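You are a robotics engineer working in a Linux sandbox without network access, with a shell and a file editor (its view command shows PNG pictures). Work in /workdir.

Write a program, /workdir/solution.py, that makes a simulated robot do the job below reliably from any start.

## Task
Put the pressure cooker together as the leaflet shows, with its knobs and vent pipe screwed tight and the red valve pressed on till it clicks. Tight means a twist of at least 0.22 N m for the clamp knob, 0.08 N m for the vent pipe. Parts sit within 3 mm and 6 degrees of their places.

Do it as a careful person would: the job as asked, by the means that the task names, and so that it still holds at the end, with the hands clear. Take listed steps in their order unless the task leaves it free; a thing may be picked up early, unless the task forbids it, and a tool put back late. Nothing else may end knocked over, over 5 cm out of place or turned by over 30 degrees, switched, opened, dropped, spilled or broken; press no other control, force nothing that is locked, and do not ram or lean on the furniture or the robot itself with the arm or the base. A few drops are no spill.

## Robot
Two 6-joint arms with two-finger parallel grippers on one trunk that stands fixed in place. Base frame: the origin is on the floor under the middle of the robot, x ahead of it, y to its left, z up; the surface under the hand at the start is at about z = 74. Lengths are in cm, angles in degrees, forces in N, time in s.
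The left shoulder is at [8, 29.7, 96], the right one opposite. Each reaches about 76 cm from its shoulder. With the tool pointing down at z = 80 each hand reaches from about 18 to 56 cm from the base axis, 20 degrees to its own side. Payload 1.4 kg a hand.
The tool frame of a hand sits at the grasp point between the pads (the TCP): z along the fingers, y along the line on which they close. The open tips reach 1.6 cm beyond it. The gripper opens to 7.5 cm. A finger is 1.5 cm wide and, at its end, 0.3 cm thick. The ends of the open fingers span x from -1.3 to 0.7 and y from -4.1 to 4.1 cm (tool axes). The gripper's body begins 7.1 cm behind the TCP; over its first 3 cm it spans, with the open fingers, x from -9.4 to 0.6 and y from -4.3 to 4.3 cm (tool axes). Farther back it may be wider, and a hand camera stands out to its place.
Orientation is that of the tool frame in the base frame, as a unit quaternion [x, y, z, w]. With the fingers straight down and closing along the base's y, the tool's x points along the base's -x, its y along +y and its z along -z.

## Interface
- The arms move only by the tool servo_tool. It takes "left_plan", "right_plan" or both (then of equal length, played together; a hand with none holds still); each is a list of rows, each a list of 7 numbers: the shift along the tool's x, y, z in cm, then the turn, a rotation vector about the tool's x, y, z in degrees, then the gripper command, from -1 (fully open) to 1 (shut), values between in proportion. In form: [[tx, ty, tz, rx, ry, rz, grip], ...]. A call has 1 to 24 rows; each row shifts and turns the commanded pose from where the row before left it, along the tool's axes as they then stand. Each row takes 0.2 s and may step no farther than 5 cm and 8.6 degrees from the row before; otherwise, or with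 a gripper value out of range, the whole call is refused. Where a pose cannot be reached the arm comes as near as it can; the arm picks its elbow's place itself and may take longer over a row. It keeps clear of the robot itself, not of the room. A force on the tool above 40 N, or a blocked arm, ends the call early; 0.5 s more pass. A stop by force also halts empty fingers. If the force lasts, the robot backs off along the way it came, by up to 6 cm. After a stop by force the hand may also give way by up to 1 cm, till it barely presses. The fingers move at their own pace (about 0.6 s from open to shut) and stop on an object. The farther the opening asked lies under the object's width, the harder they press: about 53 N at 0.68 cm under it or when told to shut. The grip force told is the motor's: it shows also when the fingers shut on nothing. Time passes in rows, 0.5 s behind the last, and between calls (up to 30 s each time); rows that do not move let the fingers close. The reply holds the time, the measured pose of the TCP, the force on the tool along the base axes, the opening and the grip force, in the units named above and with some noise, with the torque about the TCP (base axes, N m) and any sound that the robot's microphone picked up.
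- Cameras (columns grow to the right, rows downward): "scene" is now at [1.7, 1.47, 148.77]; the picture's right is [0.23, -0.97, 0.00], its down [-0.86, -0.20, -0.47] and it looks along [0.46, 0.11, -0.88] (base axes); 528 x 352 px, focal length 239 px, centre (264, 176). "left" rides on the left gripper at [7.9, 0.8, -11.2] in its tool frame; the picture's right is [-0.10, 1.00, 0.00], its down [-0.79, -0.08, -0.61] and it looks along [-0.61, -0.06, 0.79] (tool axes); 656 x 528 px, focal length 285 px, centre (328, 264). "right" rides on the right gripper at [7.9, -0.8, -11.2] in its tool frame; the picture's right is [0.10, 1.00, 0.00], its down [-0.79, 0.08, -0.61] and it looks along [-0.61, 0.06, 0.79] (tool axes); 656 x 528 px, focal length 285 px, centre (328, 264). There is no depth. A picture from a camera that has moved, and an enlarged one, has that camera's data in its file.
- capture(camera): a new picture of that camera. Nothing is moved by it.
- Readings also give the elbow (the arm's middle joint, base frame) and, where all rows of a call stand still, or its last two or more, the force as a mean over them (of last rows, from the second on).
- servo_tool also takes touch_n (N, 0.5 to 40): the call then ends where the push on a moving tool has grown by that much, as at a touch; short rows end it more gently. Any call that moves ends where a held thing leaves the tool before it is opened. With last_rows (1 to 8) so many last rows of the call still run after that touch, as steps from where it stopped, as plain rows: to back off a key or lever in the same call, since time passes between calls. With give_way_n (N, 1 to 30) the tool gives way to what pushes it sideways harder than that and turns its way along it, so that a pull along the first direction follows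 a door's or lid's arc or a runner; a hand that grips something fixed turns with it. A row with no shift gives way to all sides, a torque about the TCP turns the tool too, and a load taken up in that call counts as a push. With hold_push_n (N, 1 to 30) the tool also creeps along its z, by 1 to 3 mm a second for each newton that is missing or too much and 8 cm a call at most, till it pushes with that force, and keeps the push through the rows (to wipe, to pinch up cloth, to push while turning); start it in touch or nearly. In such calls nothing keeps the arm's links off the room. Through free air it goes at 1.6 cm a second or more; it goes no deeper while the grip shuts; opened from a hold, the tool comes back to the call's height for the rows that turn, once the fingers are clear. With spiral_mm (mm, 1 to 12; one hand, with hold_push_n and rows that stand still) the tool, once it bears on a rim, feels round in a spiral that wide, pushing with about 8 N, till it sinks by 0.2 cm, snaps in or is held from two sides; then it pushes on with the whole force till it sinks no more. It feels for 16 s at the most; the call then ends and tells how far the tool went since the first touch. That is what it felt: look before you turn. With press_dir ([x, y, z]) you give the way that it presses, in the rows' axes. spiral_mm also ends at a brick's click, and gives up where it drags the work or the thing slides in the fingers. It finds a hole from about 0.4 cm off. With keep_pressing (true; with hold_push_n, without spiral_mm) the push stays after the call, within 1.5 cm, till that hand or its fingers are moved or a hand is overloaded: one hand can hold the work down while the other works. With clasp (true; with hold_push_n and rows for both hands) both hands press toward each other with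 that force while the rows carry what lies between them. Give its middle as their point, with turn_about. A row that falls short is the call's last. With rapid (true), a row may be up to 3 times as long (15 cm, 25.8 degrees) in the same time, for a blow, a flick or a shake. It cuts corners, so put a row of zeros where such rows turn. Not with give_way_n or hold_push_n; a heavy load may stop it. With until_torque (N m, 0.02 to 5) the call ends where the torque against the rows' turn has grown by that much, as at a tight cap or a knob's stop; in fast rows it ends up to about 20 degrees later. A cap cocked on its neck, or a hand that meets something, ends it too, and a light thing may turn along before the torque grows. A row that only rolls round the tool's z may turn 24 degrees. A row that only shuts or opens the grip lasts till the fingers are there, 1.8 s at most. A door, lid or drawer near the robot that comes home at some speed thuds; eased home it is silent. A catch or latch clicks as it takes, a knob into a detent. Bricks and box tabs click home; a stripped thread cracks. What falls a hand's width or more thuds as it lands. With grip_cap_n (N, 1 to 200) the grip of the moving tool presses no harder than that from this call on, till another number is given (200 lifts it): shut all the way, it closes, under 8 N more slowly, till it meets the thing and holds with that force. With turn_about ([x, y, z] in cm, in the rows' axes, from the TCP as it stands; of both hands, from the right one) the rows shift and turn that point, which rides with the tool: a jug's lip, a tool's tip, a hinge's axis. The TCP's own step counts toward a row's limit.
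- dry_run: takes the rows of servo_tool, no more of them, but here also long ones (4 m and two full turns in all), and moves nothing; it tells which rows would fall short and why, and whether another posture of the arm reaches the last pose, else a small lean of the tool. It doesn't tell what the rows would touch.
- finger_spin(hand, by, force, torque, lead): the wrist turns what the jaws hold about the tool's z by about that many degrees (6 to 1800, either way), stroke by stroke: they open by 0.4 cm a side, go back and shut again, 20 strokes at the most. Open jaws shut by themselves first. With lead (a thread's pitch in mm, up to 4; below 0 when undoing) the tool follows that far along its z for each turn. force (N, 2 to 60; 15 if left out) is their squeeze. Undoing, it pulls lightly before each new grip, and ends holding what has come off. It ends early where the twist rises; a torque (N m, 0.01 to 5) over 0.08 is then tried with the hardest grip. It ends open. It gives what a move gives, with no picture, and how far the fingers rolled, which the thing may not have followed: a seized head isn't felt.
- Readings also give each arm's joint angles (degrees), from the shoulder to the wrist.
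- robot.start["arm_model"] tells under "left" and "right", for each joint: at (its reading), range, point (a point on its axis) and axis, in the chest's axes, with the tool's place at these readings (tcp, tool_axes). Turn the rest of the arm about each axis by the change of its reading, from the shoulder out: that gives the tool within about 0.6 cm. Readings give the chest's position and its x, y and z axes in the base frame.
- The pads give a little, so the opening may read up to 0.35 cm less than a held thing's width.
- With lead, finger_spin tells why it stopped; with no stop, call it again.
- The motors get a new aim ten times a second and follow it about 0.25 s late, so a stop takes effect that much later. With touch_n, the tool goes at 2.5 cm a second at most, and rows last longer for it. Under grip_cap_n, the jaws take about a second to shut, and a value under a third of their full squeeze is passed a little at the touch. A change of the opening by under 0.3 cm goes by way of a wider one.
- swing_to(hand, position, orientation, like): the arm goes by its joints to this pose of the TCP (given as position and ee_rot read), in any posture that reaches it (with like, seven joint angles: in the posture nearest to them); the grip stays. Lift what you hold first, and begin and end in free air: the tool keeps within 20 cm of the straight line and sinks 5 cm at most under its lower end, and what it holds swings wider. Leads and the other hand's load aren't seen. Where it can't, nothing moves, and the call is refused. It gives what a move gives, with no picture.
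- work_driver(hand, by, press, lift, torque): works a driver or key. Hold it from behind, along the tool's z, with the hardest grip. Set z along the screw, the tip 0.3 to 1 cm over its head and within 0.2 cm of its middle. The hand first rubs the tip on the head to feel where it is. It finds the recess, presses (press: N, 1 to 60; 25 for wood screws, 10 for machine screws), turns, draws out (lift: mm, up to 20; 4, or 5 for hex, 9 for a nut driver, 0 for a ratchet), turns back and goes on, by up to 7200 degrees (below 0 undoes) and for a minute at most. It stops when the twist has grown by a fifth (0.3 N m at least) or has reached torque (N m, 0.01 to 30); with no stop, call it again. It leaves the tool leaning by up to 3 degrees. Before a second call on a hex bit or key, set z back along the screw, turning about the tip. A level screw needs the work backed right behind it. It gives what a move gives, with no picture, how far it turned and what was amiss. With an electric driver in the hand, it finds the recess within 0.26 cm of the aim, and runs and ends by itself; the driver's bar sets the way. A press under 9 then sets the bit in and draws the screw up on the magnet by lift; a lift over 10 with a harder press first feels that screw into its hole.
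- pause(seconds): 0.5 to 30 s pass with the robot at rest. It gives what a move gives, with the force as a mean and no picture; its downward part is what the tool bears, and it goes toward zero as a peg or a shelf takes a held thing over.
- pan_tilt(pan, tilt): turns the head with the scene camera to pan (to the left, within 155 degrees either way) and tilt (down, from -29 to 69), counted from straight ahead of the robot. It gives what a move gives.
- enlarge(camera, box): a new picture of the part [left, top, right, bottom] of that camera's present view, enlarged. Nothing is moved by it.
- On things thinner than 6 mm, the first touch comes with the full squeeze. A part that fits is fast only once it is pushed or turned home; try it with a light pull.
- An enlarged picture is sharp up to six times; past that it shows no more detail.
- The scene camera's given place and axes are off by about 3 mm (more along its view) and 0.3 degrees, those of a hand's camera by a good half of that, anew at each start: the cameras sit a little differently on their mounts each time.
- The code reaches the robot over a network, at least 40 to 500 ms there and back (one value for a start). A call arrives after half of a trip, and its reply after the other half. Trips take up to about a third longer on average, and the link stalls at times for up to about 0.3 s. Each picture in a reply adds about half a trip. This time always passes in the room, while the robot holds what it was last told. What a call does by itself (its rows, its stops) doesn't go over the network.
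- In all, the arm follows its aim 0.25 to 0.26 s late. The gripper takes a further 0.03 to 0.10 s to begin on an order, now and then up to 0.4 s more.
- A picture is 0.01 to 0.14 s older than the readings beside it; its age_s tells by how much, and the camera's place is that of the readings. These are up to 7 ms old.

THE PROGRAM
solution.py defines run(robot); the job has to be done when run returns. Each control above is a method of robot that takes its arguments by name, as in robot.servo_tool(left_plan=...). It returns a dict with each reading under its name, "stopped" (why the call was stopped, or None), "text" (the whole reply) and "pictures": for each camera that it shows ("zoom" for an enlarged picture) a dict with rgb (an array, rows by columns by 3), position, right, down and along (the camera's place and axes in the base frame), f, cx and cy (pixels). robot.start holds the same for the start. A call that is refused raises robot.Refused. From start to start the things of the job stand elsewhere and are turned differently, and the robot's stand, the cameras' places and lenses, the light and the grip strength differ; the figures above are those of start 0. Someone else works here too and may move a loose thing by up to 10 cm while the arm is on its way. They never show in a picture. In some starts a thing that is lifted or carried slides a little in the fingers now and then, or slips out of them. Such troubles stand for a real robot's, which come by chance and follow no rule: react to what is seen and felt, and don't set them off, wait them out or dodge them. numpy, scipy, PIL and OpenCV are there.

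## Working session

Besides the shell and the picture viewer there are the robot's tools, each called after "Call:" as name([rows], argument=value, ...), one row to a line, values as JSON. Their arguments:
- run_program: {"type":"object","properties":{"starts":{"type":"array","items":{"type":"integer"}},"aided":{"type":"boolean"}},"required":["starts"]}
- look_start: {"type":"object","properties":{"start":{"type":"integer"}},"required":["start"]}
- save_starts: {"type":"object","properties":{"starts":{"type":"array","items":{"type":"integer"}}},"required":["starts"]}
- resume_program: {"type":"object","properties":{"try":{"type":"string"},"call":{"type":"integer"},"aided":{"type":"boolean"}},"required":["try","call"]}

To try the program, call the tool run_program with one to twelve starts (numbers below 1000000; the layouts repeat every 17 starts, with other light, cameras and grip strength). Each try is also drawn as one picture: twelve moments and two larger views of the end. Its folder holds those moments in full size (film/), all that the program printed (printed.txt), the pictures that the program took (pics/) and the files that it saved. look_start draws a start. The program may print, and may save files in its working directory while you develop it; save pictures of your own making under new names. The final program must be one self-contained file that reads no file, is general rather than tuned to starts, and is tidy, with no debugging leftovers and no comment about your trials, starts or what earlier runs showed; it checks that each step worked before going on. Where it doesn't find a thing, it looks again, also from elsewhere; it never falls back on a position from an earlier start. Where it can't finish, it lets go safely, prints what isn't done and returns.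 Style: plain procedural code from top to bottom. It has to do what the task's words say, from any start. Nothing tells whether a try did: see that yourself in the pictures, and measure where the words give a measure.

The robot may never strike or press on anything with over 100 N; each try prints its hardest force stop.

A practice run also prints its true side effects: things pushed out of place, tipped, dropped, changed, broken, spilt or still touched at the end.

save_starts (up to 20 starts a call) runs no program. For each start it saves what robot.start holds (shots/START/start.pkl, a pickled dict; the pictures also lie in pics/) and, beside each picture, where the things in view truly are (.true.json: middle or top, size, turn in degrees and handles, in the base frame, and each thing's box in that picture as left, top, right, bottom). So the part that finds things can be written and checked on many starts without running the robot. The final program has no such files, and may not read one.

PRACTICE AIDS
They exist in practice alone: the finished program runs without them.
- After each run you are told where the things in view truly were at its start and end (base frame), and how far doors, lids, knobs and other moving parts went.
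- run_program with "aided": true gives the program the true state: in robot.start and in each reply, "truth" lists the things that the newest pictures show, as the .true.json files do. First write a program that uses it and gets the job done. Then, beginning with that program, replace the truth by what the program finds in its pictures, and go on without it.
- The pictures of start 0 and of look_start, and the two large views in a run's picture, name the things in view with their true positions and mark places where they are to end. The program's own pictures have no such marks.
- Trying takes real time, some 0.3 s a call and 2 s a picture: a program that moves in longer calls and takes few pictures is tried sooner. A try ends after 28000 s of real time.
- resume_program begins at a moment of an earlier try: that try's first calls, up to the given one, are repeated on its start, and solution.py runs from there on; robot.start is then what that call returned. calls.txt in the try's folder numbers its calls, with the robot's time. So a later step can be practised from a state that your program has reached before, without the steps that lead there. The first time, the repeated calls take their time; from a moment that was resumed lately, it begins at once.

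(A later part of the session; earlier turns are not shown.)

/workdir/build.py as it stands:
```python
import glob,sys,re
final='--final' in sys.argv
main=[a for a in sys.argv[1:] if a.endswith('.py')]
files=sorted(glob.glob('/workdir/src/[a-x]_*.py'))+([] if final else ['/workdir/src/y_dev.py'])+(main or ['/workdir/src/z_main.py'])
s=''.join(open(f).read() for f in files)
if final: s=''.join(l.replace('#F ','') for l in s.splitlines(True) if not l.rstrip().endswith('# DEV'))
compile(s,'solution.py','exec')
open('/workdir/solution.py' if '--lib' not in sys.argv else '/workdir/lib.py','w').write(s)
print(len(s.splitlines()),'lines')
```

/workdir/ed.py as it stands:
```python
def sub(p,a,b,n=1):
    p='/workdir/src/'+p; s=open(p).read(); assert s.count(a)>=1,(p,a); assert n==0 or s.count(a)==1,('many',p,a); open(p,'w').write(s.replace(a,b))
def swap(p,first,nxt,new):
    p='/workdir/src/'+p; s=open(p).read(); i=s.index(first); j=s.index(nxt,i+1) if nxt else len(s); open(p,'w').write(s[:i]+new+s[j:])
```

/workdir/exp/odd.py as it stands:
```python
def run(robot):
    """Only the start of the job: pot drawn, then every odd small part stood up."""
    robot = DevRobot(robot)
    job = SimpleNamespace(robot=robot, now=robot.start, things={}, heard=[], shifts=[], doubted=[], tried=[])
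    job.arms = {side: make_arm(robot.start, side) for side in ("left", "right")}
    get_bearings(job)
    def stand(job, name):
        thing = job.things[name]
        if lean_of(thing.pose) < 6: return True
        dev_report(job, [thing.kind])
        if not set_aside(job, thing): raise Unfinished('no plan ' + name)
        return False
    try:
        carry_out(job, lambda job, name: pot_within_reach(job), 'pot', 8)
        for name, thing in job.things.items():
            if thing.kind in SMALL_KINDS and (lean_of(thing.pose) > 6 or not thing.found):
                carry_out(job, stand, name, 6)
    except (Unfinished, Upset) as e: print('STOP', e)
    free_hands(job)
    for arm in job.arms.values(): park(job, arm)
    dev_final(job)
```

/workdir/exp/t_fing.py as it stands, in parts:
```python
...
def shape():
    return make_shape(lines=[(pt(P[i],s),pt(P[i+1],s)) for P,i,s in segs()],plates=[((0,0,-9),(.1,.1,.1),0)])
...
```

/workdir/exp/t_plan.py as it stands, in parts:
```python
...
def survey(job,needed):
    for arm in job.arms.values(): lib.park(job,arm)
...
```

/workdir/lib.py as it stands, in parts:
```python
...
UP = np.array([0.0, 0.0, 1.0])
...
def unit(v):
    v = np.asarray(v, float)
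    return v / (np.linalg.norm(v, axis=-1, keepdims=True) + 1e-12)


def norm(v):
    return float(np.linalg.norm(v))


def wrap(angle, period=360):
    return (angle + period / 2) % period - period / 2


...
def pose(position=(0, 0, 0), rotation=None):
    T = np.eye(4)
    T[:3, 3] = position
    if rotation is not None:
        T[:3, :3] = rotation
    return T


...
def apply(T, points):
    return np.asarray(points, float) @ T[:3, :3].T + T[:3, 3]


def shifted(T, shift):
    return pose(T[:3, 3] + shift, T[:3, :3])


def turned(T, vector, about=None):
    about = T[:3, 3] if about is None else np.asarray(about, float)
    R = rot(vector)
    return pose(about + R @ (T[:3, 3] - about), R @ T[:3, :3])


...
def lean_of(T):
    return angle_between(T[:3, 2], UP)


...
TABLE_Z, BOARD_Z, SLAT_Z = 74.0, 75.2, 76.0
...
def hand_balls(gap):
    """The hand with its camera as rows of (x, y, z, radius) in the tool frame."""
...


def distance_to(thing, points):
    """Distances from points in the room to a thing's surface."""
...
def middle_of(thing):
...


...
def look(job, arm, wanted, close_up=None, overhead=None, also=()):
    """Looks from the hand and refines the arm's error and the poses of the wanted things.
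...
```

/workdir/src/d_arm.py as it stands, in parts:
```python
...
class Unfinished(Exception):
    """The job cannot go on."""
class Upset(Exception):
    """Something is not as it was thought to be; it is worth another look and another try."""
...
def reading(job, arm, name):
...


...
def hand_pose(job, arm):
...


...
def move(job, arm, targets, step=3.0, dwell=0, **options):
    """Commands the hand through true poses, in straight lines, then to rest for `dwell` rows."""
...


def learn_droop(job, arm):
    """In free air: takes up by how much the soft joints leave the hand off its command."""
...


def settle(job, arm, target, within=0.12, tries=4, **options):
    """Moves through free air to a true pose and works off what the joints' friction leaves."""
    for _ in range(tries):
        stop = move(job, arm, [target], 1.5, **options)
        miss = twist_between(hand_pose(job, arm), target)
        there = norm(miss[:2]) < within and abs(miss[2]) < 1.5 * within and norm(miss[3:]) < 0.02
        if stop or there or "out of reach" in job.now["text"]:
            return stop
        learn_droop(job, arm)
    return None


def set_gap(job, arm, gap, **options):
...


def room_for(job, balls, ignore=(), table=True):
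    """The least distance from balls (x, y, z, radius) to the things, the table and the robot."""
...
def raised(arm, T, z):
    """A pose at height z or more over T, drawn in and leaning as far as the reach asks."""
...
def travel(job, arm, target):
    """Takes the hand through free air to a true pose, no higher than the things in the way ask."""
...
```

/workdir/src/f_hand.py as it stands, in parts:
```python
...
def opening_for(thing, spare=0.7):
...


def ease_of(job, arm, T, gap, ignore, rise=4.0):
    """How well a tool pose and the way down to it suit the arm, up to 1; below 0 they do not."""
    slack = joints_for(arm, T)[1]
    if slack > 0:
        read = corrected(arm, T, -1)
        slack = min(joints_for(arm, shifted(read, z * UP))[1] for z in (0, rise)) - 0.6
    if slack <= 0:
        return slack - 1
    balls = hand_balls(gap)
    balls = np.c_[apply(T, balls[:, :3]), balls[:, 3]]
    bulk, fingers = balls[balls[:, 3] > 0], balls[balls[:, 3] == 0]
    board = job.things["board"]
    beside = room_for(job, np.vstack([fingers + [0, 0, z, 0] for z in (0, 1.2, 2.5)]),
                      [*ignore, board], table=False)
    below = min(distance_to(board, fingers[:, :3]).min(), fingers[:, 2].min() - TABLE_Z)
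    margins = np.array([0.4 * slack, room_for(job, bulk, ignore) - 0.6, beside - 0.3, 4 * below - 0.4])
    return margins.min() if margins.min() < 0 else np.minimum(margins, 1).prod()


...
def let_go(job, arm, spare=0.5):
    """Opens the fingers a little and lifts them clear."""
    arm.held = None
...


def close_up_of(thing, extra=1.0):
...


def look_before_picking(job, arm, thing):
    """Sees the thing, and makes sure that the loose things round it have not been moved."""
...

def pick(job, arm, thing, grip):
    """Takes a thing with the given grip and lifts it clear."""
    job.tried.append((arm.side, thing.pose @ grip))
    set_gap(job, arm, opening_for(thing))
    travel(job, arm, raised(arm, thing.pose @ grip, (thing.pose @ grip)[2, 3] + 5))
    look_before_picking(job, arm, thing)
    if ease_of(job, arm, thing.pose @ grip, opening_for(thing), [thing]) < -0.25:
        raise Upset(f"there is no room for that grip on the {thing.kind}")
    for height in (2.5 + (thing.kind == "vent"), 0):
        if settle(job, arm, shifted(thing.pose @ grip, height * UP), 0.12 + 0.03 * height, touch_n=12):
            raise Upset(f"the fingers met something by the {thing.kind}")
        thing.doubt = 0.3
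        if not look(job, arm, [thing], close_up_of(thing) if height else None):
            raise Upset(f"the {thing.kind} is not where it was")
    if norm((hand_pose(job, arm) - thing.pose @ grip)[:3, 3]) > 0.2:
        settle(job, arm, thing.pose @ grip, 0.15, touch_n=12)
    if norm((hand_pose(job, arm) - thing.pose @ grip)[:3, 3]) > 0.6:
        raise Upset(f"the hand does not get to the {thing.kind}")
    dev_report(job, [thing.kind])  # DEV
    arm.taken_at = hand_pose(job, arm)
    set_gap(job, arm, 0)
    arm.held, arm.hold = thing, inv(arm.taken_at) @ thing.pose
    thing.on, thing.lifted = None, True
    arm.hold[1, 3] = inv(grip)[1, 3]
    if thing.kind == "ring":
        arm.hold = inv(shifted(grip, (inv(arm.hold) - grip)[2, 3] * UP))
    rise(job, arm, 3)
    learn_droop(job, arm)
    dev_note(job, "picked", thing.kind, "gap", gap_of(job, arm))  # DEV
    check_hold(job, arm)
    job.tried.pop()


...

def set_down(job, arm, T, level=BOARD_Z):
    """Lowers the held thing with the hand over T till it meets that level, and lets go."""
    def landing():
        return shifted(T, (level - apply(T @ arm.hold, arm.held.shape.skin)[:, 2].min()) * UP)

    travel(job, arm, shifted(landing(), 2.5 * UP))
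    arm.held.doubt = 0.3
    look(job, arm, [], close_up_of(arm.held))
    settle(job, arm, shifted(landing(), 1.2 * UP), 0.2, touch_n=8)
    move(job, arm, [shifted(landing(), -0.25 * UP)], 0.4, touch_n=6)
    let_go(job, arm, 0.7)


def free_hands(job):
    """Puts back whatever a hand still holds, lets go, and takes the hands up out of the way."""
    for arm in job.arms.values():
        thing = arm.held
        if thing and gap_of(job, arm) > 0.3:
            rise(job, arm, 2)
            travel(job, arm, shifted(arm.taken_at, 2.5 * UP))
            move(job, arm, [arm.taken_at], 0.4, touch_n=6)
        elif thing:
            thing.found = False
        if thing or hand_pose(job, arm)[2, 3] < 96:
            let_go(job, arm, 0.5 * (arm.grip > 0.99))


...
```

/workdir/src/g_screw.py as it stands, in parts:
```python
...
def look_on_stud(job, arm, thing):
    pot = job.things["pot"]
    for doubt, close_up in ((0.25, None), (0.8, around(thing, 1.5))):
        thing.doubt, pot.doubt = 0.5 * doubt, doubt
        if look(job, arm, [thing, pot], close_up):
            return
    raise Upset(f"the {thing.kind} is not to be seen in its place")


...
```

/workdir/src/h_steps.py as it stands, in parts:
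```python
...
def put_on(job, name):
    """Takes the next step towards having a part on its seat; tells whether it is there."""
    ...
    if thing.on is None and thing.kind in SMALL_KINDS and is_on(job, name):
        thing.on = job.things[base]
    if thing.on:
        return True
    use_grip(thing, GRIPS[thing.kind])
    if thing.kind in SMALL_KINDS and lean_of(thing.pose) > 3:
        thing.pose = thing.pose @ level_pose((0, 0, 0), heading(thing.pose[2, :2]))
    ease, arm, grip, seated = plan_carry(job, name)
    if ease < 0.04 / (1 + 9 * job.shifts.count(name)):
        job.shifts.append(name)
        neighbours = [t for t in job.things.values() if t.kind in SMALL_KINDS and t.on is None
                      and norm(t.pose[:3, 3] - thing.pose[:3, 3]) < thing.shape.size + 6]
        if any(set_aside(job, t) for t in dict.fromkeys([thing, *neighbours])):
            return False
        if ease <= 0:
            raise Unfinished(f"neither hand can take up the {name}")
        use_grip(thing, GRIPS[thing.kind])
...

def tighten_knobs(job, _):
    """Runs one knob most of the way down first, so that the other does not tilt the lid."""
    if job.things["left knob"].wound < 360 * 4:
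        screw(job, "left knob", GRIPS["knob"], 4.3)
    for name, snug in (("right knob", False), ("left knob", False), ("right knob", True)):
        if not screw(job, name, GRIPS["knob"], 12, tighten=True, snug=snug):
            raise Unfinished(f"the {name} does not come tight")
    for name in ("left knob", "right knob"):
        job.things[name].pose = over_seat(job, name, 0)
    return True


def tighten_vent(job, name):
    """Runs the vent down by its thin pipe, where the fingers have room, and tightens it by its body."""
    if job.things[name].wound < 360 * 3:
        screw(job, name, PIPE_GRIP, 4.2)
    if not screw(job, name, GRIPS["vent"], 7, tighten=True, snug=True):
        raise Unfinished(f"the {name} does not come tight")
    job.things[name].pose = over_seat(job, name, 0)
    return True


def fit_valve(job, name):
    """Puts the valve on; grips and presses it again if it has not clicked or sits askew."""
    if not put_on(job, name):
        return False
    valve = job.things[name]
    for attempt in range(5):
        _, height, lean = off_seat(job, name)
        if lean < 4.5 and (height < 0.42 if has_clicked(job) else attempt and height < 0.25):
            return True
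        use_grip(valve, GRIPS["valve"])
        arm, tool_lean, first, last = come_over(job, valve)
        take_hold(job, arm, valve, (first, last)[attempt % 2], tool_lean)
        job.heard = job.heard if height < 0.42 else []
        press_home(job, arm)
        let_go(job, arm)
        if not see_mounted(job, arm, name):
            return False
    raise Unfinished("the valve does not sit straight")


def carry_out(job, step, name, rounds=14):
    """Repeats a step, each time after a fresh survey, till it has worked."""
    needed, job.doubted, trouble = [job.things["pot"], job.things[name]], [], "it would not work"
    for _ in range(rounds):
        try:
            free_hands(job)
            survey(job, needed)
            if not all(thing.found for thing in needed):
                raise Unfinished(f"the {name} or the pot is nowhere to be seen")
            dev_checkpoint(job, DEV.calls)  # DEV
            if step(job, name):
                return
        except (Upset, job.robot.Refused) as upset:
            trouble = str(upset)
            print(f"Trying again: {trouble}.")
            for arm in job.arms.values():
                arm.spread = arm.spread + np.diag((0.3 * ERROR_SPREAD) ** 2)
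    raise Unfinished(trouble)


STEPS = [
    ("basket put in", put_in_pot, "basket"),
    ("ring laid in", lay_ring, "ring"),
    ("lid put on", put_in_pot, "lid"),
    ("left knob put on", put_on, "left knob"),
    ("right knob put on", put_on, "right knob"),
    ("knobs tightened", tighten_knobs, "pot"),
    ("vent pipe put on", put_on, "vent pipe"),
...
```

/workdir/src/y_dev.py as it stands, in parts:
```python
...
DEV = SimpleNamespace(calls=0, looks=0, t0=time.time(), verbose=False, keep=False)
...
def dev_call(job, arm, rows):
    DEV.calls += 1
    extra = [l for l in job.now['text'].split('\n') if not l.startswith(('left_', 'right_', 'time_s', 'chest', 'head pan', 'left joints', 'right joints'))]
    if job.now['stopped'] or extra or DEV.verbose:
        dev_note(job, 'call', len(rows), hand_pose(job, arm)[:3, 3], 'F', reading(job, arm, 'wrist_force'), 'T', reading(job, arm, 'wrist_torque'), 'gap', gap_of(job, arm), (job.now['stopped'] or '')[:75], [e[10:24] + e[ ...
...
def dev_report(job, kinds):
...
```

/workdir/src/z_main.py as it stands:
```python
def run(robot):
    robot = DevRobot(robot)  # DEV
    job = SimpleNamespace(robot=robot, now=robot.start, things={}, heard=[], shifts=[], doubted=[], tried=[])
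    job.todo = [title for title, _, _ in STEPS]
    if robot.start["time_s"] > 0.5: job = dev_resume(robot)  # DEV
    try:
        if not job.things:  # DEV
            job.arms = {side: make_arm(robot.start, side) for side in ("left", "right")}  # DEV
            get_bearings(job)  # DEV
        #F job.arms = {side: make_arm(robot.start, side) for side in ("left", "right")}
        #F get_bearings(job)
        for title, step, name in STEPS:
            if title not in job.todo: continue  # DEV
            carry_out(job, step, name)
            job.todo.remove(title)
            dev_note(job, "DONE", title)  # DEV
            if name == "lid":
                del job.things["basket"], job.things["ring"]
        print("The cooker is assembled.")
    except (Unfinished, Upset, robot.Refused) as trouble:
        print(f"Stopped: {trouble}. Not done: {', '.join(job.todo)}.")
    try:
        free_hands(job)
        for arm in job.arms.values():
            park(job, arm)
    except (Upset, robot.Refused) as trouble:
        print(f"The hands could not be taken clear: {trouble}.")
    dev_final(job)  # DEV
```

View /tmp/m.png

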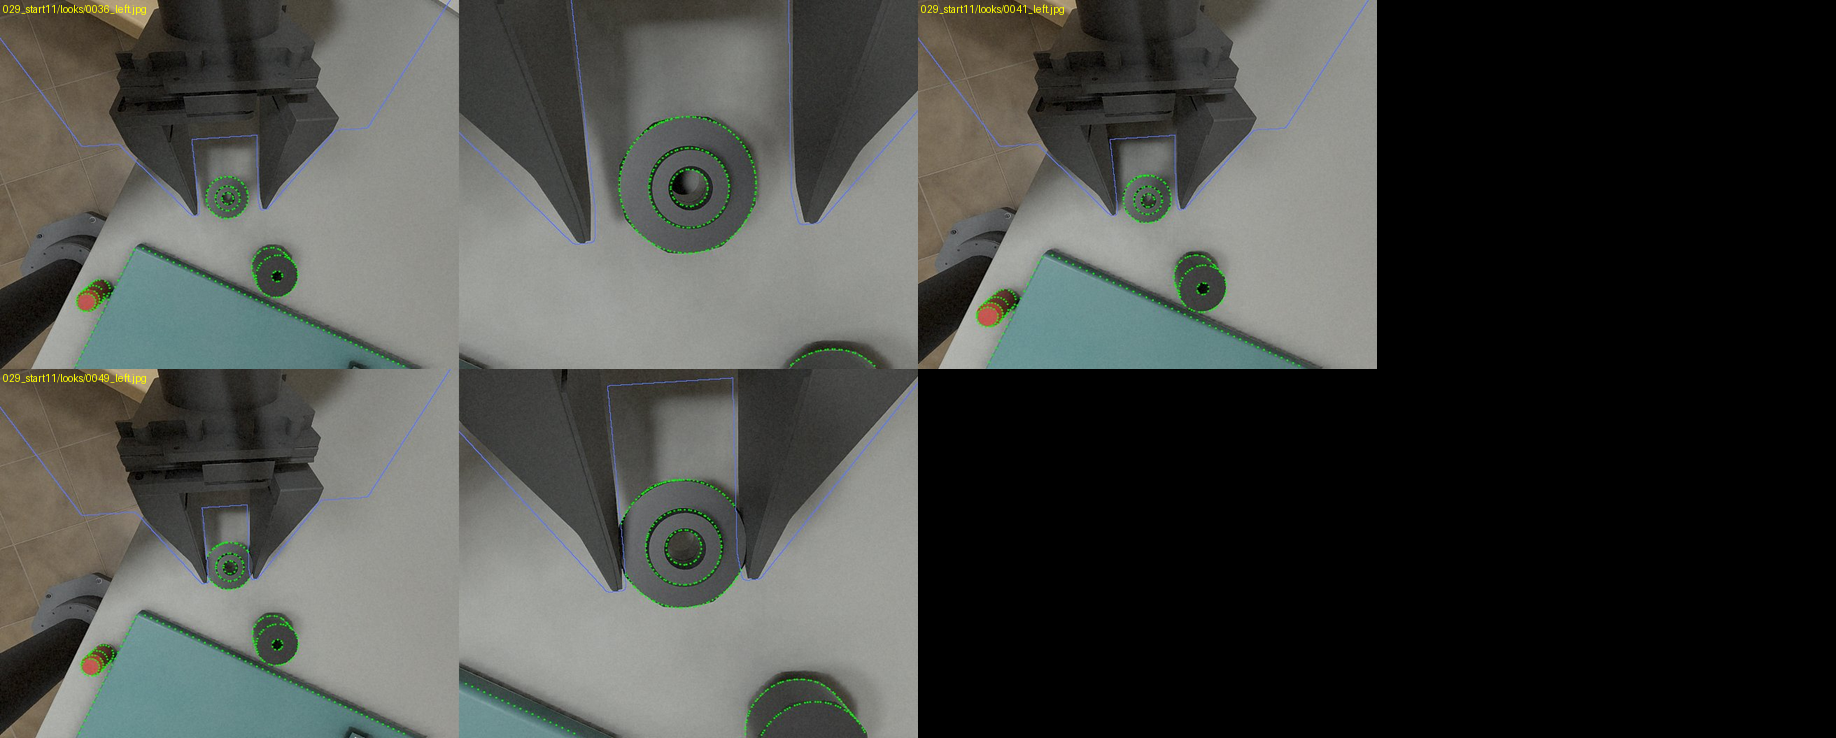

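```bash
cd /workdir && python3 - <<'EOF'
from ed import *
sub('d_arm.py','''            return stop
        learn_droop(job, arm)
    return None''','''            return stop
        if reading(job, arm, "wrist_force") @ unit(miss[:3]) < -10:
            return "the hand bears on something"
        learn_droop(job, arm)
    return None''')
sub('y_dev.py',"if job.now['stopped'] or extra or DEV.verbose:","extra = [e for e in extra if not e.startswith('stops so far')]\n    if job.now['stopped'] or extra or DEV.verbose or norm(reading(job, arm, 'wrist_force')) > 7:")
sub('f_hand.py','''def ease_of(job, arm, T, gap, ignore, rise=4.0):''','''def floor_room(job, T, gap):
    """How far the fingers are from the board and the table."""
    balls = hand_balls(gap)
    fingers = apply(T, balls[balls[:, 3] == 0, :3])
    return min(distance_to(job.things["board"], fingers).min(), fingers[:, 2].min() - TABLE_Z)


def ease_of(job, arm, T, gap, ignore, rise=4.0):''')
sub('f_hand.py','''    board = job.things["board"]
    beside = room_for(job, np.vstack([fingers + [0, 0, z, 0] for z in (0, 1.2, 2.5)]),
                      [*ignore, board], table=False)
    below = min(distance_to(board, fingers[:, :3]).min(), fingers[:, 2].min() - TABLE_Z)
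    margins = np.array([0.4 * slack, room_for(job, bulk, ignore) - 0.6, beside - 0.3, 4 * below - 0.4])
''','''    beside = room_for(job, np.vstack([fingers + [0, 0, z, 0] for z in (0, 1.2, 2.5)]),
                      [*ignore, job.things["board"]], table=False)
    margins = np.array([0.4 * slack, room_for(job, bulk, ignore) - 0.6, beside - 0.3,
                        4 * floor_room(job, T, gap) - 0.4])
''')
swap('f_hand.py','def pick(job','    dev_report(job, [thing.kind])  # DEV','''def pick(job, arm, thing, grip):
    """Takes a thing with the given grip and lifts it clear."""
    gap = opening_for(thing)

    def target(height=0.0):
        T = thing.pose @ grip
        return shifted(T, (height + np.clip(0.4 - floor_room(job, T, gap), 0, 0.4)) * UP)

    job.tried.append((arm.side, thing.pose @ grip))
    set_gap(job, arm, gap)
    travel(job, arm, raised(arm, target(), target(5)[2, 3]))
    look_before_picking(job, arm, thing)
    if ease_of(job, arm, target(), gap, [thing]) < -0.25:
        raise Upset(f"there is no room for that grip on the {thing.kind}")
    for height in (2.5 + (thing.kind == "vent"), 0):
        if settle(job, arm, target(height), 0.12 + 0.03 * height, touch_n=12):
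            raise Upset(f"the fingers met something by the {thing.kind}")
        thing.doubt = 0.3
        if not look(job, arm, [thing], close_up_of(thing) if height else None):
            raise Upset(f"the {thing.kind} is not where it was")
    if norm((hand_pose(job, arm) - target())[:3, 3]) > 0.2:
        settle(job, arm, target(), 0.15, touch_n=12)
    if norm((hand_pose(job, arm) - target())[:3, 3]) > 0.6:
        raise Upset(f"the hand does not get to the {thing.kind}")
''')
swap('f_hand.py','def set_down(','def free_hands','''def set_down(job, arm, T):
    """Lowers the held thing with the hand over T till it meets the board, and lets go."""
    thing = arm.held

    def drop(where):
        return (BOARD_Z - apply(where, thing.shape.skin)[:, 2].min()) * UP

    travel(job, arm, shifted(T, drop(T @ arm.hold) + 2.5 * UP))
    thing.doubt = 0.3
    look(job, arm, [], close_up_of(thing))
    settle(job, arm, shifted(T, drop(T @ arm.hold) + 1.2 * UP), 0.2, touch_n=8)
    move(job, arm, [shifted(T, drop(T @ arm.hold) - 0.25 * UP)], 0.4, touch_n=6)
    let_go(job, arm, 0.7)
    tipping = unit(np.cross(thing.pose[:3, 2], UP)) * wrap(lean_of(thing.pose), 90)
    resting = turned(thing.pose, tipping, middle_of(thing))
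    thing.pose = shifted(resting, drop(resting))


''')
sub('g_screw.py','''            return
    raise Upset(f"the {thing.kind} is not to be seen in its place")''','''            return
    if thing in job.doubted:
        thing.on = None
    job.doubted.append(thing)
    raise Upset(f"the {thing.kind} is not to be seen in its place")''')
sub('h_steps.py','''def tighten_knobs(job, _):
    """Runs one knob most of the way down first, so that the other does not tilt the lid."""
''','''def tighten_knobs(job, *knobs):
    """Runs one knob most of the way down first, so that the other does not tilt the lid."""
    if not all(put_on(job, name) for name in knobs):
        return False
''')
sub('h_steps.py','''    for name in ("left knob", "right knob"):
        job.things[name].pose''','''    for name in knobs:
        job.things[name].pose''')
sub('h_steps.py','''    if job.things[name].wound < 360 * 3:''','''    if not put_on(job, name):
        return False
    if job.things[name].wound < 360 * 3:''')
swap('h_steps.py','def carry_out','            dev_checkpoint','''def carry_out(job, step, names, rounds=14):
    """Repeats a step with the named parts, each time after a fresh survey, till it has worked."""
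    job.doubted, trouble = [], "it would not work"
    for _ in range(rounds):
        try:
            free_hands(job)
            survey(job, [job.things[name] for name in ("pot", *names)])
            for name in ("pot", *names):
                if not job.things[name].found:
                    raise Unfinished(f"the {name} is nowhere to be seen")
''')
sub('h_steps.py','if step(job, name):','if step(job, *names):')
sub('h_steps.py','tighten_knobs, "pot")','tighten_knobs, "left knob", "right knob")')
sub('z_main.py','[title for title, _, _ in STEPS]','[title for title, *_ in STEPS]')
sub('z_main.py','for title, step, name in STEPS','for title, step, *names in STEPS')
sub('z_main.py','carry_out(job, step, name)','carry_out(job, step, names)')
sub('z_main.py','if name == "lid":','if "lid" in names:')
EOF
sed -i "s/'pot', 8)/['pot'], 8)/; s/carry_out(job, stand, name, 6)/carry_out(job, stand, [name], 6)/" exp/odd.py; cat exp/t_plan.py | head -70; python3 build.py --lib; python3 build.py
```

```text
"""Kinematic mock: runs the planning logic of the whole job on a layout with perfect sensing."""
import sys,json,pickle,time; sys.path.insert(0,'/workdir')
import lib; from lib import *
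class Refused(Exception): pass
class Mock:
    Refused=Refused
    def __init__(s,start): s.start=start; s.now=dict(start); s.job=None; s.calls=0
    def servo_tool(s,**k):
        s.calls+=1
        side='left' if 'left_plan' in k else 'right'; arm=s.job.arms[side]; T=arm.aim; stop=None
        for r in k[side+'_plan']:
            assert norm(r[:3])<=5 and norm(r[3:6])<=8.6,r
            T=T@pose(r[:3],rot(r[3:6]))
            sl=joints_for(arm,T)[1]
            if sl<-0.05: print('   !! out of reach',side,T[:3,3],round(sl,2),joints_for(arm,T)[0])
        g=(1-r[6])/2*7.5
        if r[6]>.99:
            p=apply(T,PAD); near=min((t for t in s.job.things.values() if t.kind not in('board','pot')),key=lambda t: abs(norm(apply(t.pose,t.grip_height*UP)-p)-RING_RADIUS*(t.kind=='ring')))
            g=arm.held.width if arm.held else near.width if distance_to(near,p[None])[0]<2 else 0
        if 'until_torque' in k:
            t=min((t for t in s.job.things.values() if t.on and t.kind in('knob','vent')),key=lambda t:norm(t.pose[:3,3]-T[:3,3]))
            if t.wound>(6 if t.kind=='knob' else 3)*360-100: stop='torque'; t.pose=lib.over_seat(s.job,[n for n,x in s.job.things.items() if x is t][0],0)
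        s.now={**s.now,side+'_position':T[:3,3],side+'_ee_rot':Rotation.from_matrix(T[:3,:3]).as_quat(),side+'_finger_gap':g,'text':'heard: snap','stopped':stop,'time_s':s.now['time_s']+0.5+.2*len(k[side+'_plan']),side+'_wrist_torque':[0,0,.5]}
        return s.now
def things_of(n):
    L=json.load(open(f'/workdir/shots/{n}/pics/000_scene.true.json')); L=L if isinstance(L,list) else L['things']
    for c in('left','right'):
        M=json.load(open(f'/workdir/shots/{n}/pics/000_{c}.true.json')); M=M if isinstance(M,list) else M['things']
        L+=[o for o in M if not any(o['centre']==p['centre'] for p in L)]
    th={}; rs=np.random.RandomState(n+int(os.environ.get('SEED',0)))
    for o in L:
        kind={'pipe':'vent'}.get(o['name'].split()[-1],o['name'].split()[-1])
        if kind not in SHAPES: continue
        name={'vent':'vent pipe','knob':'right knob' if 'left knob' in th else 'left knob'}.get(kind,kind)
        t=Thing(kind,level_pose([*o['centre'][:2],BOARD_Z if kind=='board' else o['foot_top_z'][0]],(o['yaw']+90)*(kind in('pot','lid')))); t.found=True
        if o['tilt']>3:
            R=rot(o['tilt']*toward(rs.uniform(0,360))); t.pose=pose(np.array(o['centre'])-R@t.shape.middle,R)
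        th[name]=t
    if 'board' not in th: th['board']=Thing('board',shifted(th['pot'].pose,[-2,-2,0]))
    return {k:th[k] for k in ['board',*PARTS] if k in th}
quiet=('travel','line_up','lowered','creep','stroke','press','hold','picked','mounted','DONE','pot','===')
def note(job,*w):
    if w[0]=='travel' and w[-1]>0.5: print('   !! travel',*w[1:])
    elif not str(w[0]).startswith(quiet) or 'V' in os.environ: print('  ',*w)
lib.dev_note=note; lib.dev_call=lambda *a:None; lib.dev_report=lambda *a:None; lib.dev_screw=lambda *a:None; lib.dev_checkpoint=lambda *a:None; lib.dev_final=lambda *a:None
lib.look=lambda job,arm,*a,**k: True
def survey(job,needed):
    for arm in job.arms.values(): lib.park(job,arm)
lib.survey=survey
lib.camera_mount=lambda p,tool: inv(tool)@make_view(p).pose
old=lib.set_down
def set_down(job,arm,T,level=BOARD_Z):
    t=arm.held; old(job,arm,T,level)
    if lean_of(t.pose)<35: t.pose=upright_at(pose([*t.pose[:2,3],BOARD_Z]),t.pose)
    elif t.kind in SMALL_KINDS:
        t.pose=turned(t.pose,unit(turn_onto(UP,t.pose[:3,2]))*(90-lean_of(t.pose)),middle_of(t)); come_to_rest(job,t,-UP)
lib.set_down=set_down
oldd=lib.draw_pot
def draw_pot(job):
    p=job.things['pot'].pose[:3,3].copy(); oldd(job); print('   drawn',p,'->',job.things['pot'].pose[:3,3])
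lib.draw_pot=draw_pot
for n in map(int,sys.argv[1:]):
    print('LAYOUT',n); t0=time.time()
    m=Mock(pickle.load(open(f'/workdir/shots/{n}/start.pkl','rb')))
    def gb(job): m.job=job; job.things=things_of(n)
    lib.get_bearings=gb
    lib.run(m); print('   calls',m.calls,'cpu',round(time.time()-t0),'robot s',round(m.now['time_s']))
2134 lines
2134 lines
```

```bash
cd /workdir && python3 - <<'EOF'
s=open('exp/t_plan.py').read()
i=s.index('old=lib.set_down'); j=s.index('oldd=lib.draw_pot')
open('exp/t_plan.py','w').write(s[:i]+s[j:])
EOF
timeout 500 python3 exp/t_plan.py 11 12 2>&1 | cut -c1-200 | tail -50
```

```text
   plan basket left 0.94 0.93 lean 25.0 yaw -52 to -30 best there 0.99
   plan ring right 0.94 0.26 lean 25.0 yaw 8 to 15 best there 0.26
   plan lid left 0.97 0.96 lean 15.0 yaw -8 to -8 best there 0.99
   plan left knob left 0.0 0.55 lean 0.0 yaw -25 to -90 best there 0.57
   set_aside knob left -1.1 from tilt 180 to [32.   -3.1  77.15] tilt 100 yaw -155 tool [-35.67  21.69 113.14] [-20.59 -41.74 -49.7 ]
   plan left knob left 0.0 0.55 lean 0.0 yaw -52 to -90 best there 0.57
   plan left knob right 0.05 0.1 lean 45.0 yaw -52 to 52 best there 0.1
   plan right knob left 0.9 0.52 lean 30.0 yaw 38 to -82 best there 0.52
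   come_over knob left 0.0 75.0 -105.0
   come_over knob right 25.0 105.0 -37.5
   come_over knob left 0.0 75.0 -105.0
   come_over knob right 20.0 105.0 -30.0
   plan vent pipe left 0.22 0.0 lean 0.0 yaw -15 to -180 best there 0.16
   plan vent pipe right 0.51 0.0 lean 0.0 yaw 172 to -180 best there 0.02
   set_aside vent right 0.79 from tilt 0 to [33.  -4.4 75.2] tilt 0 yaw -90 tool [  0.    0.  172.5] [ 0.   0.  82.5]
   plan vent pipe left 0.97 0.16 lean 20.0 yaw -52 to -22 best there 0.16
   plan vent pipe right 0.82 0.02 lean 45.0 yaw 45 to 82 best there 0.02
   come_over vent left 25.0 37.5 -82.5
   come_over vent left 20.0 30.0 -45.0
   plan valve left 0.0 0.15 lean 5.0 yaw -180 to 0 best there 0.15
   set_aside valve left 0.65 from tilt 0 to [33.  -4.4 75.2] tilt 0 yaw -60 tool [0.  0.  7.5] [  0.    0.  -52.5]
   plan valve left 0.94 0.15 lean 5.0 yaw -52 to 0 best there 0.15
   plan valve right 0.94 0.04 lean 25.0 yaw 45 to 45 best there 0.04
   plan weight left 0.87 0.81 lean 25.0 yaw -45 to -23 best there 0.81
The cooker is assembled.
   calls 429 cpu 57 robot s 804
LAYOUT 12
   set_aside valve left 0.96 from tilt 0 to [42.1 46.4 75.2] tilt 0 yaw 0 tool [ 1.96 -9.87 22.44] [ 1.96 -9.87 22.44]
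   drawn [56.1  8.4 75.2] -> [45.7  9.4 75.2]
   plan basket right 0.88 0.88 lean 35.0 yaw 22 to 45 best there 0.88
   plan ring right 0.93 0.27 lean 15.0 yaw -30 to -30 best there 0.31
   plan lid left 0.91 0.9 lean 30.0 yaw 20 to -22 best there 0.99
   plan left knob left 1.0 0.57 lean 15.0 yaw 8 to -90 best there 0.57
   plan right knob left 0.94 0.54 lean 25.0 yaw 15 to -90 best there 0.54
   come_over knob left 0.0 75.0 -105.0
   come_over knob right 15.0 112.5 -37.5
   come_over knob left 0.0 75.0 -105.0
   come_over knob right 15.0 112.5 -45.0
   plan vent pipe left 0.0 0.07 lean 0.0 yaw 176 to 90 best there 0.19
   set_aside vent left 0.83 from tilt 90 to [40.98 37.52 75.21] tilt 10 yaw 135 tool [ -1.25 -39.99  -3.44] [-46.68  19.34 128.25]
   plan vent pipe left 0.99 0.19 lean 15.0 yaw 15 to -22 best there 0.19
   come_over vent left 20.0 45.0 -97.5
   come_over vent left 10.0 45.0 -52.5
   plan valve left 0.94 0.15 lean 5.0 yaw 22 to 0 best there 0.15
   plan weight left 0.0 0.0 lean 0.0 yaw -35 to -83 best there 0.84
   plan weight right 0.0 0.0 lean 0.0 yaw -35 to -83 best there 0.71
   set_aside weight left 0.62 from tilt 90 to [40.49 32.32 75.34] tilt 25 yaw -172 tool [  6.02  19.39 -34.15] [  2.95 -44.93   7.11]
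   plan weight left 0.96 0.84 lean 20.0 yaw 8 to -23 best there 0.84
The cooker is assembled.
   calls 415 cpu 52 robot s 779
```

```bash
cd /workdir && python3 - <<'EOF'
from ed import *
sub('h_steps.py','if ease < 0.04 / (1 + 9 * job.shifts.count(name)):','if ease < 0.04 / (1 + 9 * job.shifts.count(name) * (lean_of(thing.pose) < 20)):')
EOF
python3 build.py
```

```text
2134 lines
```

Call:
run_program(starts=[171,172,173,175,177,178,180,181,182,183,184,186], aided=true)

```text
start 171: the program ran to its end; ended at 1317 s after 733 calls; force stops 0; side effects: none; picture: runs/030_start171/film.png
truly, at the start (base frame, cm): pressure cooker pot middle [55.0, -12.6, 81.5], turned -90.0 degrees; steamer basket middle [44.0, -34.6, 79.1], turned -90.0 degrees; sealing ring middle [60.5, -46.6, 76.4], turned -90.0 degrees; pressure cooker lid middle [59.5, 15.9, 77.9], turned -90.0 degrees; pressure weight middle [33.9, 10.5, 75.4], turned -47.0 degrees; clamp knob middle [34.8, 18.0, 75.5], turned 47.0 degrees; clamp knob middle [47.5, 30.7, 75.4], turned -179.0 degrees; vent pipe middle [36.8, 2.4, 77.2], turned -43.0 degrees; safety valve middle [34.0, 26.9, 75.0], turned -29.0 degrees; draining board middle [53.0, -14.6, 75.0], turned -90.0 degrees
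truly, at the end (base frame, cm): pressure cooker pot middle [46.0, 1.7, 81.5], turned -104.0 degrees; sealing ring middle [46.0, 1.6, 85.1], turned -15.0 degrees; pressure cooker lid middle [46.1, 1.7, 87.6], turned -104.0 degrees; pressure weight middle [50.3, 0.7, 91.1], turned -52.0 degrees; clamp knob middle [48.4, 11.8, 87.3], turned -55.0 degrees; clamp knob middle [43.5, -8.4, 87.3], turned -156.0 degrees; vent pipe middle [50.3, 0.6, 89.3], turned -34.0 degrees; safety valve middle [41.8, 2.7, 88.3], turned -50.0 degrees; serving tray middle [2.1, 67.9, 75.0], turned 0.0 degrees
 pot:0.86/6 weight:0.79/324(0.17) pot (46.02, 1.56, -14.0)
[703 1280s] look OK 2 hand [0.01 0.04 0.02] [ 0.12 -0.12  0.25] board:0.85/184 weight:0.79/330 pot
[705 1283s] look OK 2 hand [0.01 0.02 0.01] [-0.01  0.17  0.09] board:0.86/135 weight:0.83/83 pot
[705 1283s]   TRUTH weight [33.9, 10.5, 75.4] yaw -47.0 tilt 0 | mine [34.17 10.22 75.36] -89.9 0.4
[707 1286s] picked weight gap 2.7
[709 1286s] look OK 2 hand [-0.03  0.02 -0.02] [ 0.09  0.14 -0.03] board:0.85/192 weight:0.83/247 pot
[709 1286s] hold [-0.37  0.25  2.61] lean 30.0
[709 1286s] travel [50.09  0.71 95.42] via 94 lack 0.0
[713 1290s] look OK 2 hand [-0.08 -0.04  0.04] [ 0.04 -0.2  -0.06] board:0.86/366 pot:0.83/183 lid:0.75/755 knob:0.85/129 vent:0.81/242 valve:0.82/43 weight:0.85/235 pot (46.05, 1.55, -13.8)
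[713 1290s] line_up weight 2.22 miss [ 0.45 -0.05  0.87] [-0.36 -0.65 -0.  ]
[720 1297s] look OK 2 hand [ 0.06  0.14 -0.09] [0.11 0.09 0.27] board:0.86/358 pot:0.82/192 lid:0.74/820 knob:0.85/16 knob:0.85/130 vent:0.82/196 valve:0.71/87 weight:0.83/236(0.18) pot (46.05, 1.53, -13.8)
[720 1297s] line_up weight 2.22 miss [-0.04  0.21 -0.28] [0.09 0.88 0.01]
[724 1300s] look OK 2 hand [ 0.03  0.05 -0.01] [-0.02  0.07 -0.01] board:0.86/362 pot:0.82/193 lid:0.74/797 knob:0.84/13 knob:0.85/131 vent:0.83/208 valve:0.74/78 weight:0.84/233 pot (46.05, 1.53, -13.8)
[724 1300s] line_up weight 2.22 miss [-0.    0.06 -0.12] [-0.22  0.67  0.01]
[725 1304s] lowered weight [ 0.02 -0.03  0.42] [ 2.2 -0.6 -0.5]
[730 1307s] look OK 2 hand [0.01 0.03 0.07] [-0.12 -0.24  0.06] board:0.85/368 pot:0.82/189 lid:0.75/843 knob:0.86/6 knob:0.85/126 vent:0.79/109 valve:0.81/46 weight:0.79/353 pot (46.05, 1.54, -13.8)
[730 1307s] mounted weight True [ 0.03 -0.05  0.28] True
[730 1307s]   TRUTH pot [46.0, 1.7, 81.5] yaw -104.0 tilt 0 | mine [46.02  1.54 81.57] -103.8 0.2
[730 1307s]   TRUTH weight [50.3, 0.7, 91.1] yaw -52.0 tilt 0 | mine [50.38  0.46 91.04] -95.5 0.6
[730 1307s] DONE weight put on
The cooker is assembled.
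[730 1307s] travel [ 11.99  55.01 101.  ] via 0 lack 0.0
FINAL [('pot', [46.0, 1.7, 81.5], -104.0, 0), ('ring', [46.0, 1.6, 85.1], -15.0, 0), ('lid', [46.1, 1.7, 87.6], -104.0, 0), ('weight', [50.3, 0.7, 91.1], -52.0, 0), ('knob', [48.4, 11.8, 87.3], -55.0, 0), ('knob', [43.5, -8.4, 87.3], -156.0, 0), ('pipe', [50.3, 0.6, 89.3], -34.0, 0), ('valve', [41.8, 2.7, 88.3], -50.0, 1)] real 2793 cpu 185 {'servo_tool': (468, 2055.5), 'pan_tilt': (1, 1.9), 'capture': (135, 247.3), 'enlarge': (129, 210.2)}

start 172: the program ran to its end; ended at 1131 s after 759 calls; force stops 0; side effects: none; picture: runs/030_start172/film.png
truly, at the start (base frame, cm): pressure cooker pot middle [55.0, 1.6, 81.5], turned -90.0 degrees; steamer basket middle [44.0, -20.4, 79.1], turned -90.0 degrees; sealing ring middle [60.5, -32.4, 76.4], turned -90.0 degrees; pressure cooker lid middle [59.5, 30.1, 77.9], turned -90.0 degrees; pressure weight middle [38.3, 36.4, 76.6], turned -122.0 degrees; clamp knob middle [40.0, 43.3, 76.5], turned 18.0 degrees; clamp knob middle [36.3, 21.4, 76.5], turned 50.0 degrees; vent pipe middle [39.4, 15.5, 77.2], turned -21.0 degrees; safety valve middle [37.5, 11.6, 76.1], turned 140.0 degrees; draining board middle [53.0, -0.4, 75.0], turned -90.0 degrees
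truly, at the end (base frame, cm): pressure cooker pot middle [49.2, 4.7, 81.5], turned -101.0 degrees; sealing ring middle [49.1, 4.6, 85.1], turned -81.0 degrees; pressure cooker lid middle [49.1, 4.7, 87.6], turned -102.0 degrees; pressure weight middle [53.4, 3.8, 91.1], turned -163.0 degrees; clamp knob middle [47.1, -5.5, 87.3], turned -158.0 degrees; clamp knob middle [51.2, 14.9, 87.3], turned -29.0 degrees; vent pipe middle [53.4, 3.8, 89.3], turned 3.0 degrees; safety valve middle [44.8, 5.6, 88.3], turned 144.0 degrees; serving tray middle [2.1, 82.1, 75.0], turned 0.0 degrees
t:0.74/349(0.10) pot
[728 1101s] look OK 2 hand [-0.04  0.07  0.02] [ 0.01 -0.08  0.03] board:0.80/186 weight:0.77/360 pot
[731 1104s] look OK 2 hand [-0.05  0.01 -0.06] [ 0.13  0.04 -0.06] board:0.85/112 weight:0.83/82 pot
[733 1105s]   TRUTH weight [38.3, 36.4, 76.6] yaw -122.0 tilt 0 | mine [38.41 36.6  76.59] -89.8 1.0
[735 1108s] picked weight gap 2.69
[737 1108s] look OK 2 hand [-0.03  0.01  0.01] [-0.17  0.19  0.08] board:0.84/204 knob:0.84/25 weight:0.82/260(0.17) pot
[737 1108s] hold [-0.44 -0.1   2.32] lean 35.7
[737 1108s] travel [53.05  4.14 95.13] via 94 lack 0.0
[741 1112s] look OK 2 hand [-0.09 -0.04  0.02] [-0.13 -0.04 -0.18] board:0.83/220 pot:0.80/179 lid:0.72/699 knob:0.86/11 knob:0.83/144 vent:0.77/238 valve:0.80/46 weight:0.82/225(0.13) pot (49.16, 4.74, -11.3)
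[741 1112s] line_up weight 2.22 miss [ 0.59 -0.17  0.64] [-1.1 -0.1 -0. ]
[746 1115s] look OK 2 hand [ 0.07  0.16 -0.02] [-0.1   0.03  0.09] board:0.83/211 pot:0.80/186 lid:0.71/742 knob:0.85/34 knob:0.84/146 vent:0.80/219 valve:0.78/45 weight:0.83/223(0.17) pot (49.17, 4.73, -11.4)
[746 1115s] line_up weight 2.22 miss [0.17 0.14 0.03] [0.19 0.08 0.  ]
[750 1118s] look OK 2 hand [ 0.01  0.04 -0.05] [0.01 0.06 0.08] board:0.83/210 pot:0.80/186 lid:0.70/746 knob:0.85/36 knob:0.83/145 vent:0.80/212 valve:0.78/45 weight:0.82/226 pot (49.17, 4.73, -11.4)
[750 1118s] line_up weight 2.22 miss [ 0.08  0.04 -0.04] [0.2  0.16 0.  ]
[751 1121s] lowered weight [0.11 0.02 0.67] [ 1.4 -0.2  0.3]
[756 1123s] look OK 2 hand [-0.09 -0.08 -0.03] [ 0.06 -0.02 -0.08] board:0.81/253 pot:0.81/185 lid:0.73/802 knob:0.86/7 knob:0.83/138 vent:0.74/103 valve:0.81/46 weight:0.78/348 pot (49.16, 4.74, -11.4)
[756 1123s] mounted weight True [ 0.05 -0.06  0.45] True
[756 1123s]   TRUTH pot [49.2, 4.7, 81.5] yaw -101.0 tilt 0 | mine [49.16  4.74 81.56] -101.4 0.0
[756 1123s]   TRUTH weight [53.4, 3.8, 91.1] yaw -163.0 tilt 0 | mine [53.41  3.88 91.05] -130.8 0.5
[756 1123s] DONE weight put on
The cooker is assembled.
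[756 1123s] travel [ 11.99  55.02 101.03] via 0 lack 0.0
FINAL [('pot', [49.2, 4.7, 81.5], -101.0, 0), ('ring', [49.1, 4.6, 85.1], -81.0, 0), ('lid', [49.1, 4.7, 87.6], -102.0, 0), ('weight', [53.4, 3.8, 91.1], -163.0, 0), ('knob', [47.1, -5.5, 87.3], -158.0, 0), ('knob', [51.2, 14.9, 87.3], -29.0, 0), ('pipe', [53.4, 3.8, 89.3], 3.0, 0), ('valve', [44.8, 5.6, 88.3], 144.0, 1)] real 2823 cpu 170 {'servo_tool': (493, 2194.2), 'pan_tilt': (1, 1.8), 'capture': (138, 221.7), 'enlarge': (127, 156.9)}

start 173: the program ran to its end; ended at 1222 s after 759 calls; force stops 0; side effects: none; picture: runs/030_start173/film.png
truly, at the start (base frame, cm): pressure cooker pot middle [58.6, 5.1, 81.5], turned -90.0 degrees; steamer basket middle [47.6, -16.9, 79.1], turned -90.0 degrees; sealing ring middle [64.1, -28.9, 76.4], turned -90.0 degrees; pressure cooker lid middle [63.1, 33.6, 77.9], turned -90.0 degrees; pressure weight middle [37.5, 20.6, 75.4], turned 90.0 degrees; clamp knob middle [40.0, 31.0, 76.5], turned -46.0 degrees; clamp knob middle [39.7, 45.9, 76.5], turned 64.0 degrees; vent pipe middle [51.8, 49.8, 76.0], turned 155.0 degrees; safety valve middle [37.7, 13.6, 75.0], turned 82.0 degrees; draining board middle [56.6, 3.1, 75.0], turned -90.0 degrees
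truly, at the end (base frame, cm): pressure cooker pot middle [49.1, 6.6, 81.5], turned -103.0 degrees; sealing ring middle [49.1, 6.7, 85.1], turned -66.0 degrees; pressure cooker lid middle [49.1, 6.6, 87.6], turned -103.0 degrees; pressure weight middle [53.3, 5.7, 91.1], turned 78.0 degrees; clamp knob middle [46.8, -3.5, 87.3], turned 146.0 degrees; clamp knob middle [51.3, 16.8, 87.3], turned -61.0 degrees; vent pipe middle [53.3, 5.6, 89.3], turned 106.0 degrees; safety valve middle [44.8, 7.6, 88.2], turned 115.0 degrees; serving tray middle [5.6, 85.6, 75.0], turned 0.0 degrees
ght left 0.91 0.79 lean 30.0 yaw -15 to -27 best there 0.79
[725 1183s] travel [36.78 20.71 81.42] via 0 lack 0.0
[728 1187s] look OK 2 hand [ 0.03 -0.03  0.07] [-0.09  0.07 -0.06] board:0.85/191 pot:0.86/72(0.15) weight:0.80/336(0.19) pot (48.9, 6.63, -12.5)
[732 1191s] look OK 2 hand [-0.01 -0.02 -0.03] [ 0.02 -0.04 -0.16] board:0.83/195 weight:0.82/339(0.14) pot
[735 1194s] look OK 2 hand [-0.02  0.   -0.04] [ 0.03  0.01 -0.03] board:0.83/140 weight:0.85/82 pot
[735 1194s]   TRUTH weight [37.5, 20.6, 75.4] yaw 90.0 tilt 0 | mine [37.35 20.62 75.41] -90.0 0.6
[737 1197s] picked weight gap 2.7
[739 1197s] look OK 2 hand [ 0.01 -0.   -0.01] [-0.01  0.12  0.01] board:0.84/198 weight:0.85/238(0.16) pot
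[739 1197s] hold [-0.65  0.19  2.33] lean 28.9
[739 1197s] travel [52.74  5.89 95.17] via 91 lack 0.0
[743 1201s] look OK 2 hand [-0.07  0.02  0.09] [-0.03 -0.02  0.04] board:0.86/369 pot:0.79/187(0.17) lid:0.76/737(0.17) knob:0.87/27(0.16) knob:0.85/128(0.18) vent:0.81/225(0.16) valve:0.79/45(0.17) weight:0.85/222(0.11) pot (49.03, 6.52, -12.4)
[743 1201s] line_up weight 2.22 miss [-0.24 -0.02  1.39] [-0.06 -0.71 -0.  ]
[750 1208s] look OK 2 hand [-0.05 -0.07 -0.08] [ 0.2   0.15 -0.1 ] board:0.86/343 pot:0.79/192 lid:0.77/793 knob:0.85/45 knob:0.85/137 vent:0.84/195 valve:0.76/67 weight:0.85/221(0.12) pot (49.03, 6.52, -12.4)
[750 1208s] line_up weight 2.22 miss [ 0.02 -0.09 -0.26] [ 0.22  0.17 -0.  ]
[751 1211s] lowered weight [ 0.02 -0.07  0.42] [ 1.5 -1.   1.4]
[756 1214s] look OK 2 hand [-0.03 -0.01  0.09] [-0.04  0.01 -0.  ] board:0.86/360 pot:0.78/190 lid:0.77/847 knob:0.86/20 knob:0.86/127 vent:0.78/103 valve:0.79/46 weight:0.81/353 pot (49.03, 6.53, -12.4)
[756 1214s] mounted weight True [ 0.02 -0.04  0.35] True
[756 1214s]   TRUTH pot [49.1, 6.6, 81.5] yaw -103.0 tilt 0 | mine [49.03  6.53 81.58] -102.4 0.0
[756 1214s]   TRUTH weight [53.3, 5.7, 91.1] yaw 78.0 tilt 0 | mine [53.37  5.57 91.07] -101.7 0.3
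[756 1214s] DONE weight put on
The cooker is assembled.
[756 1214s] travel [ 12.    55.   101.01] via 0 lack 0.0
FINAL [('pot', [49.1, 6.6, 81.5], -103.0, 0), ('ring', [49.1, 6.7, 85.1], -66.0, 0), ('lid', [49.1, 6.6, 87.6], -103.0, 0), ('weight', [53.3, 5.7, 91.1], 78.0, 0), ('knob', [46.8, -3.5, 87.3], 146.0, 0), ('knob', [51.3, 16.8, 87.3], -61.0, 0), ('pipe', [53.3, 5.6, 89.3], 106.0, 0), ('valve', [44.8, 7.6, 88.2], 115.0, 1)] real 2640 cpu 163 {'servo_tool': (491, 1974.7), 'pan_tilt': (1, 1.8), 'capture': (141, 246.0), 'enlarge': (126, 176.5)}

start 175: the program ran to its end; ended at 1282 s after 750 calls; force stops 0; side effects: none; picture: runs/030_start175/film.png
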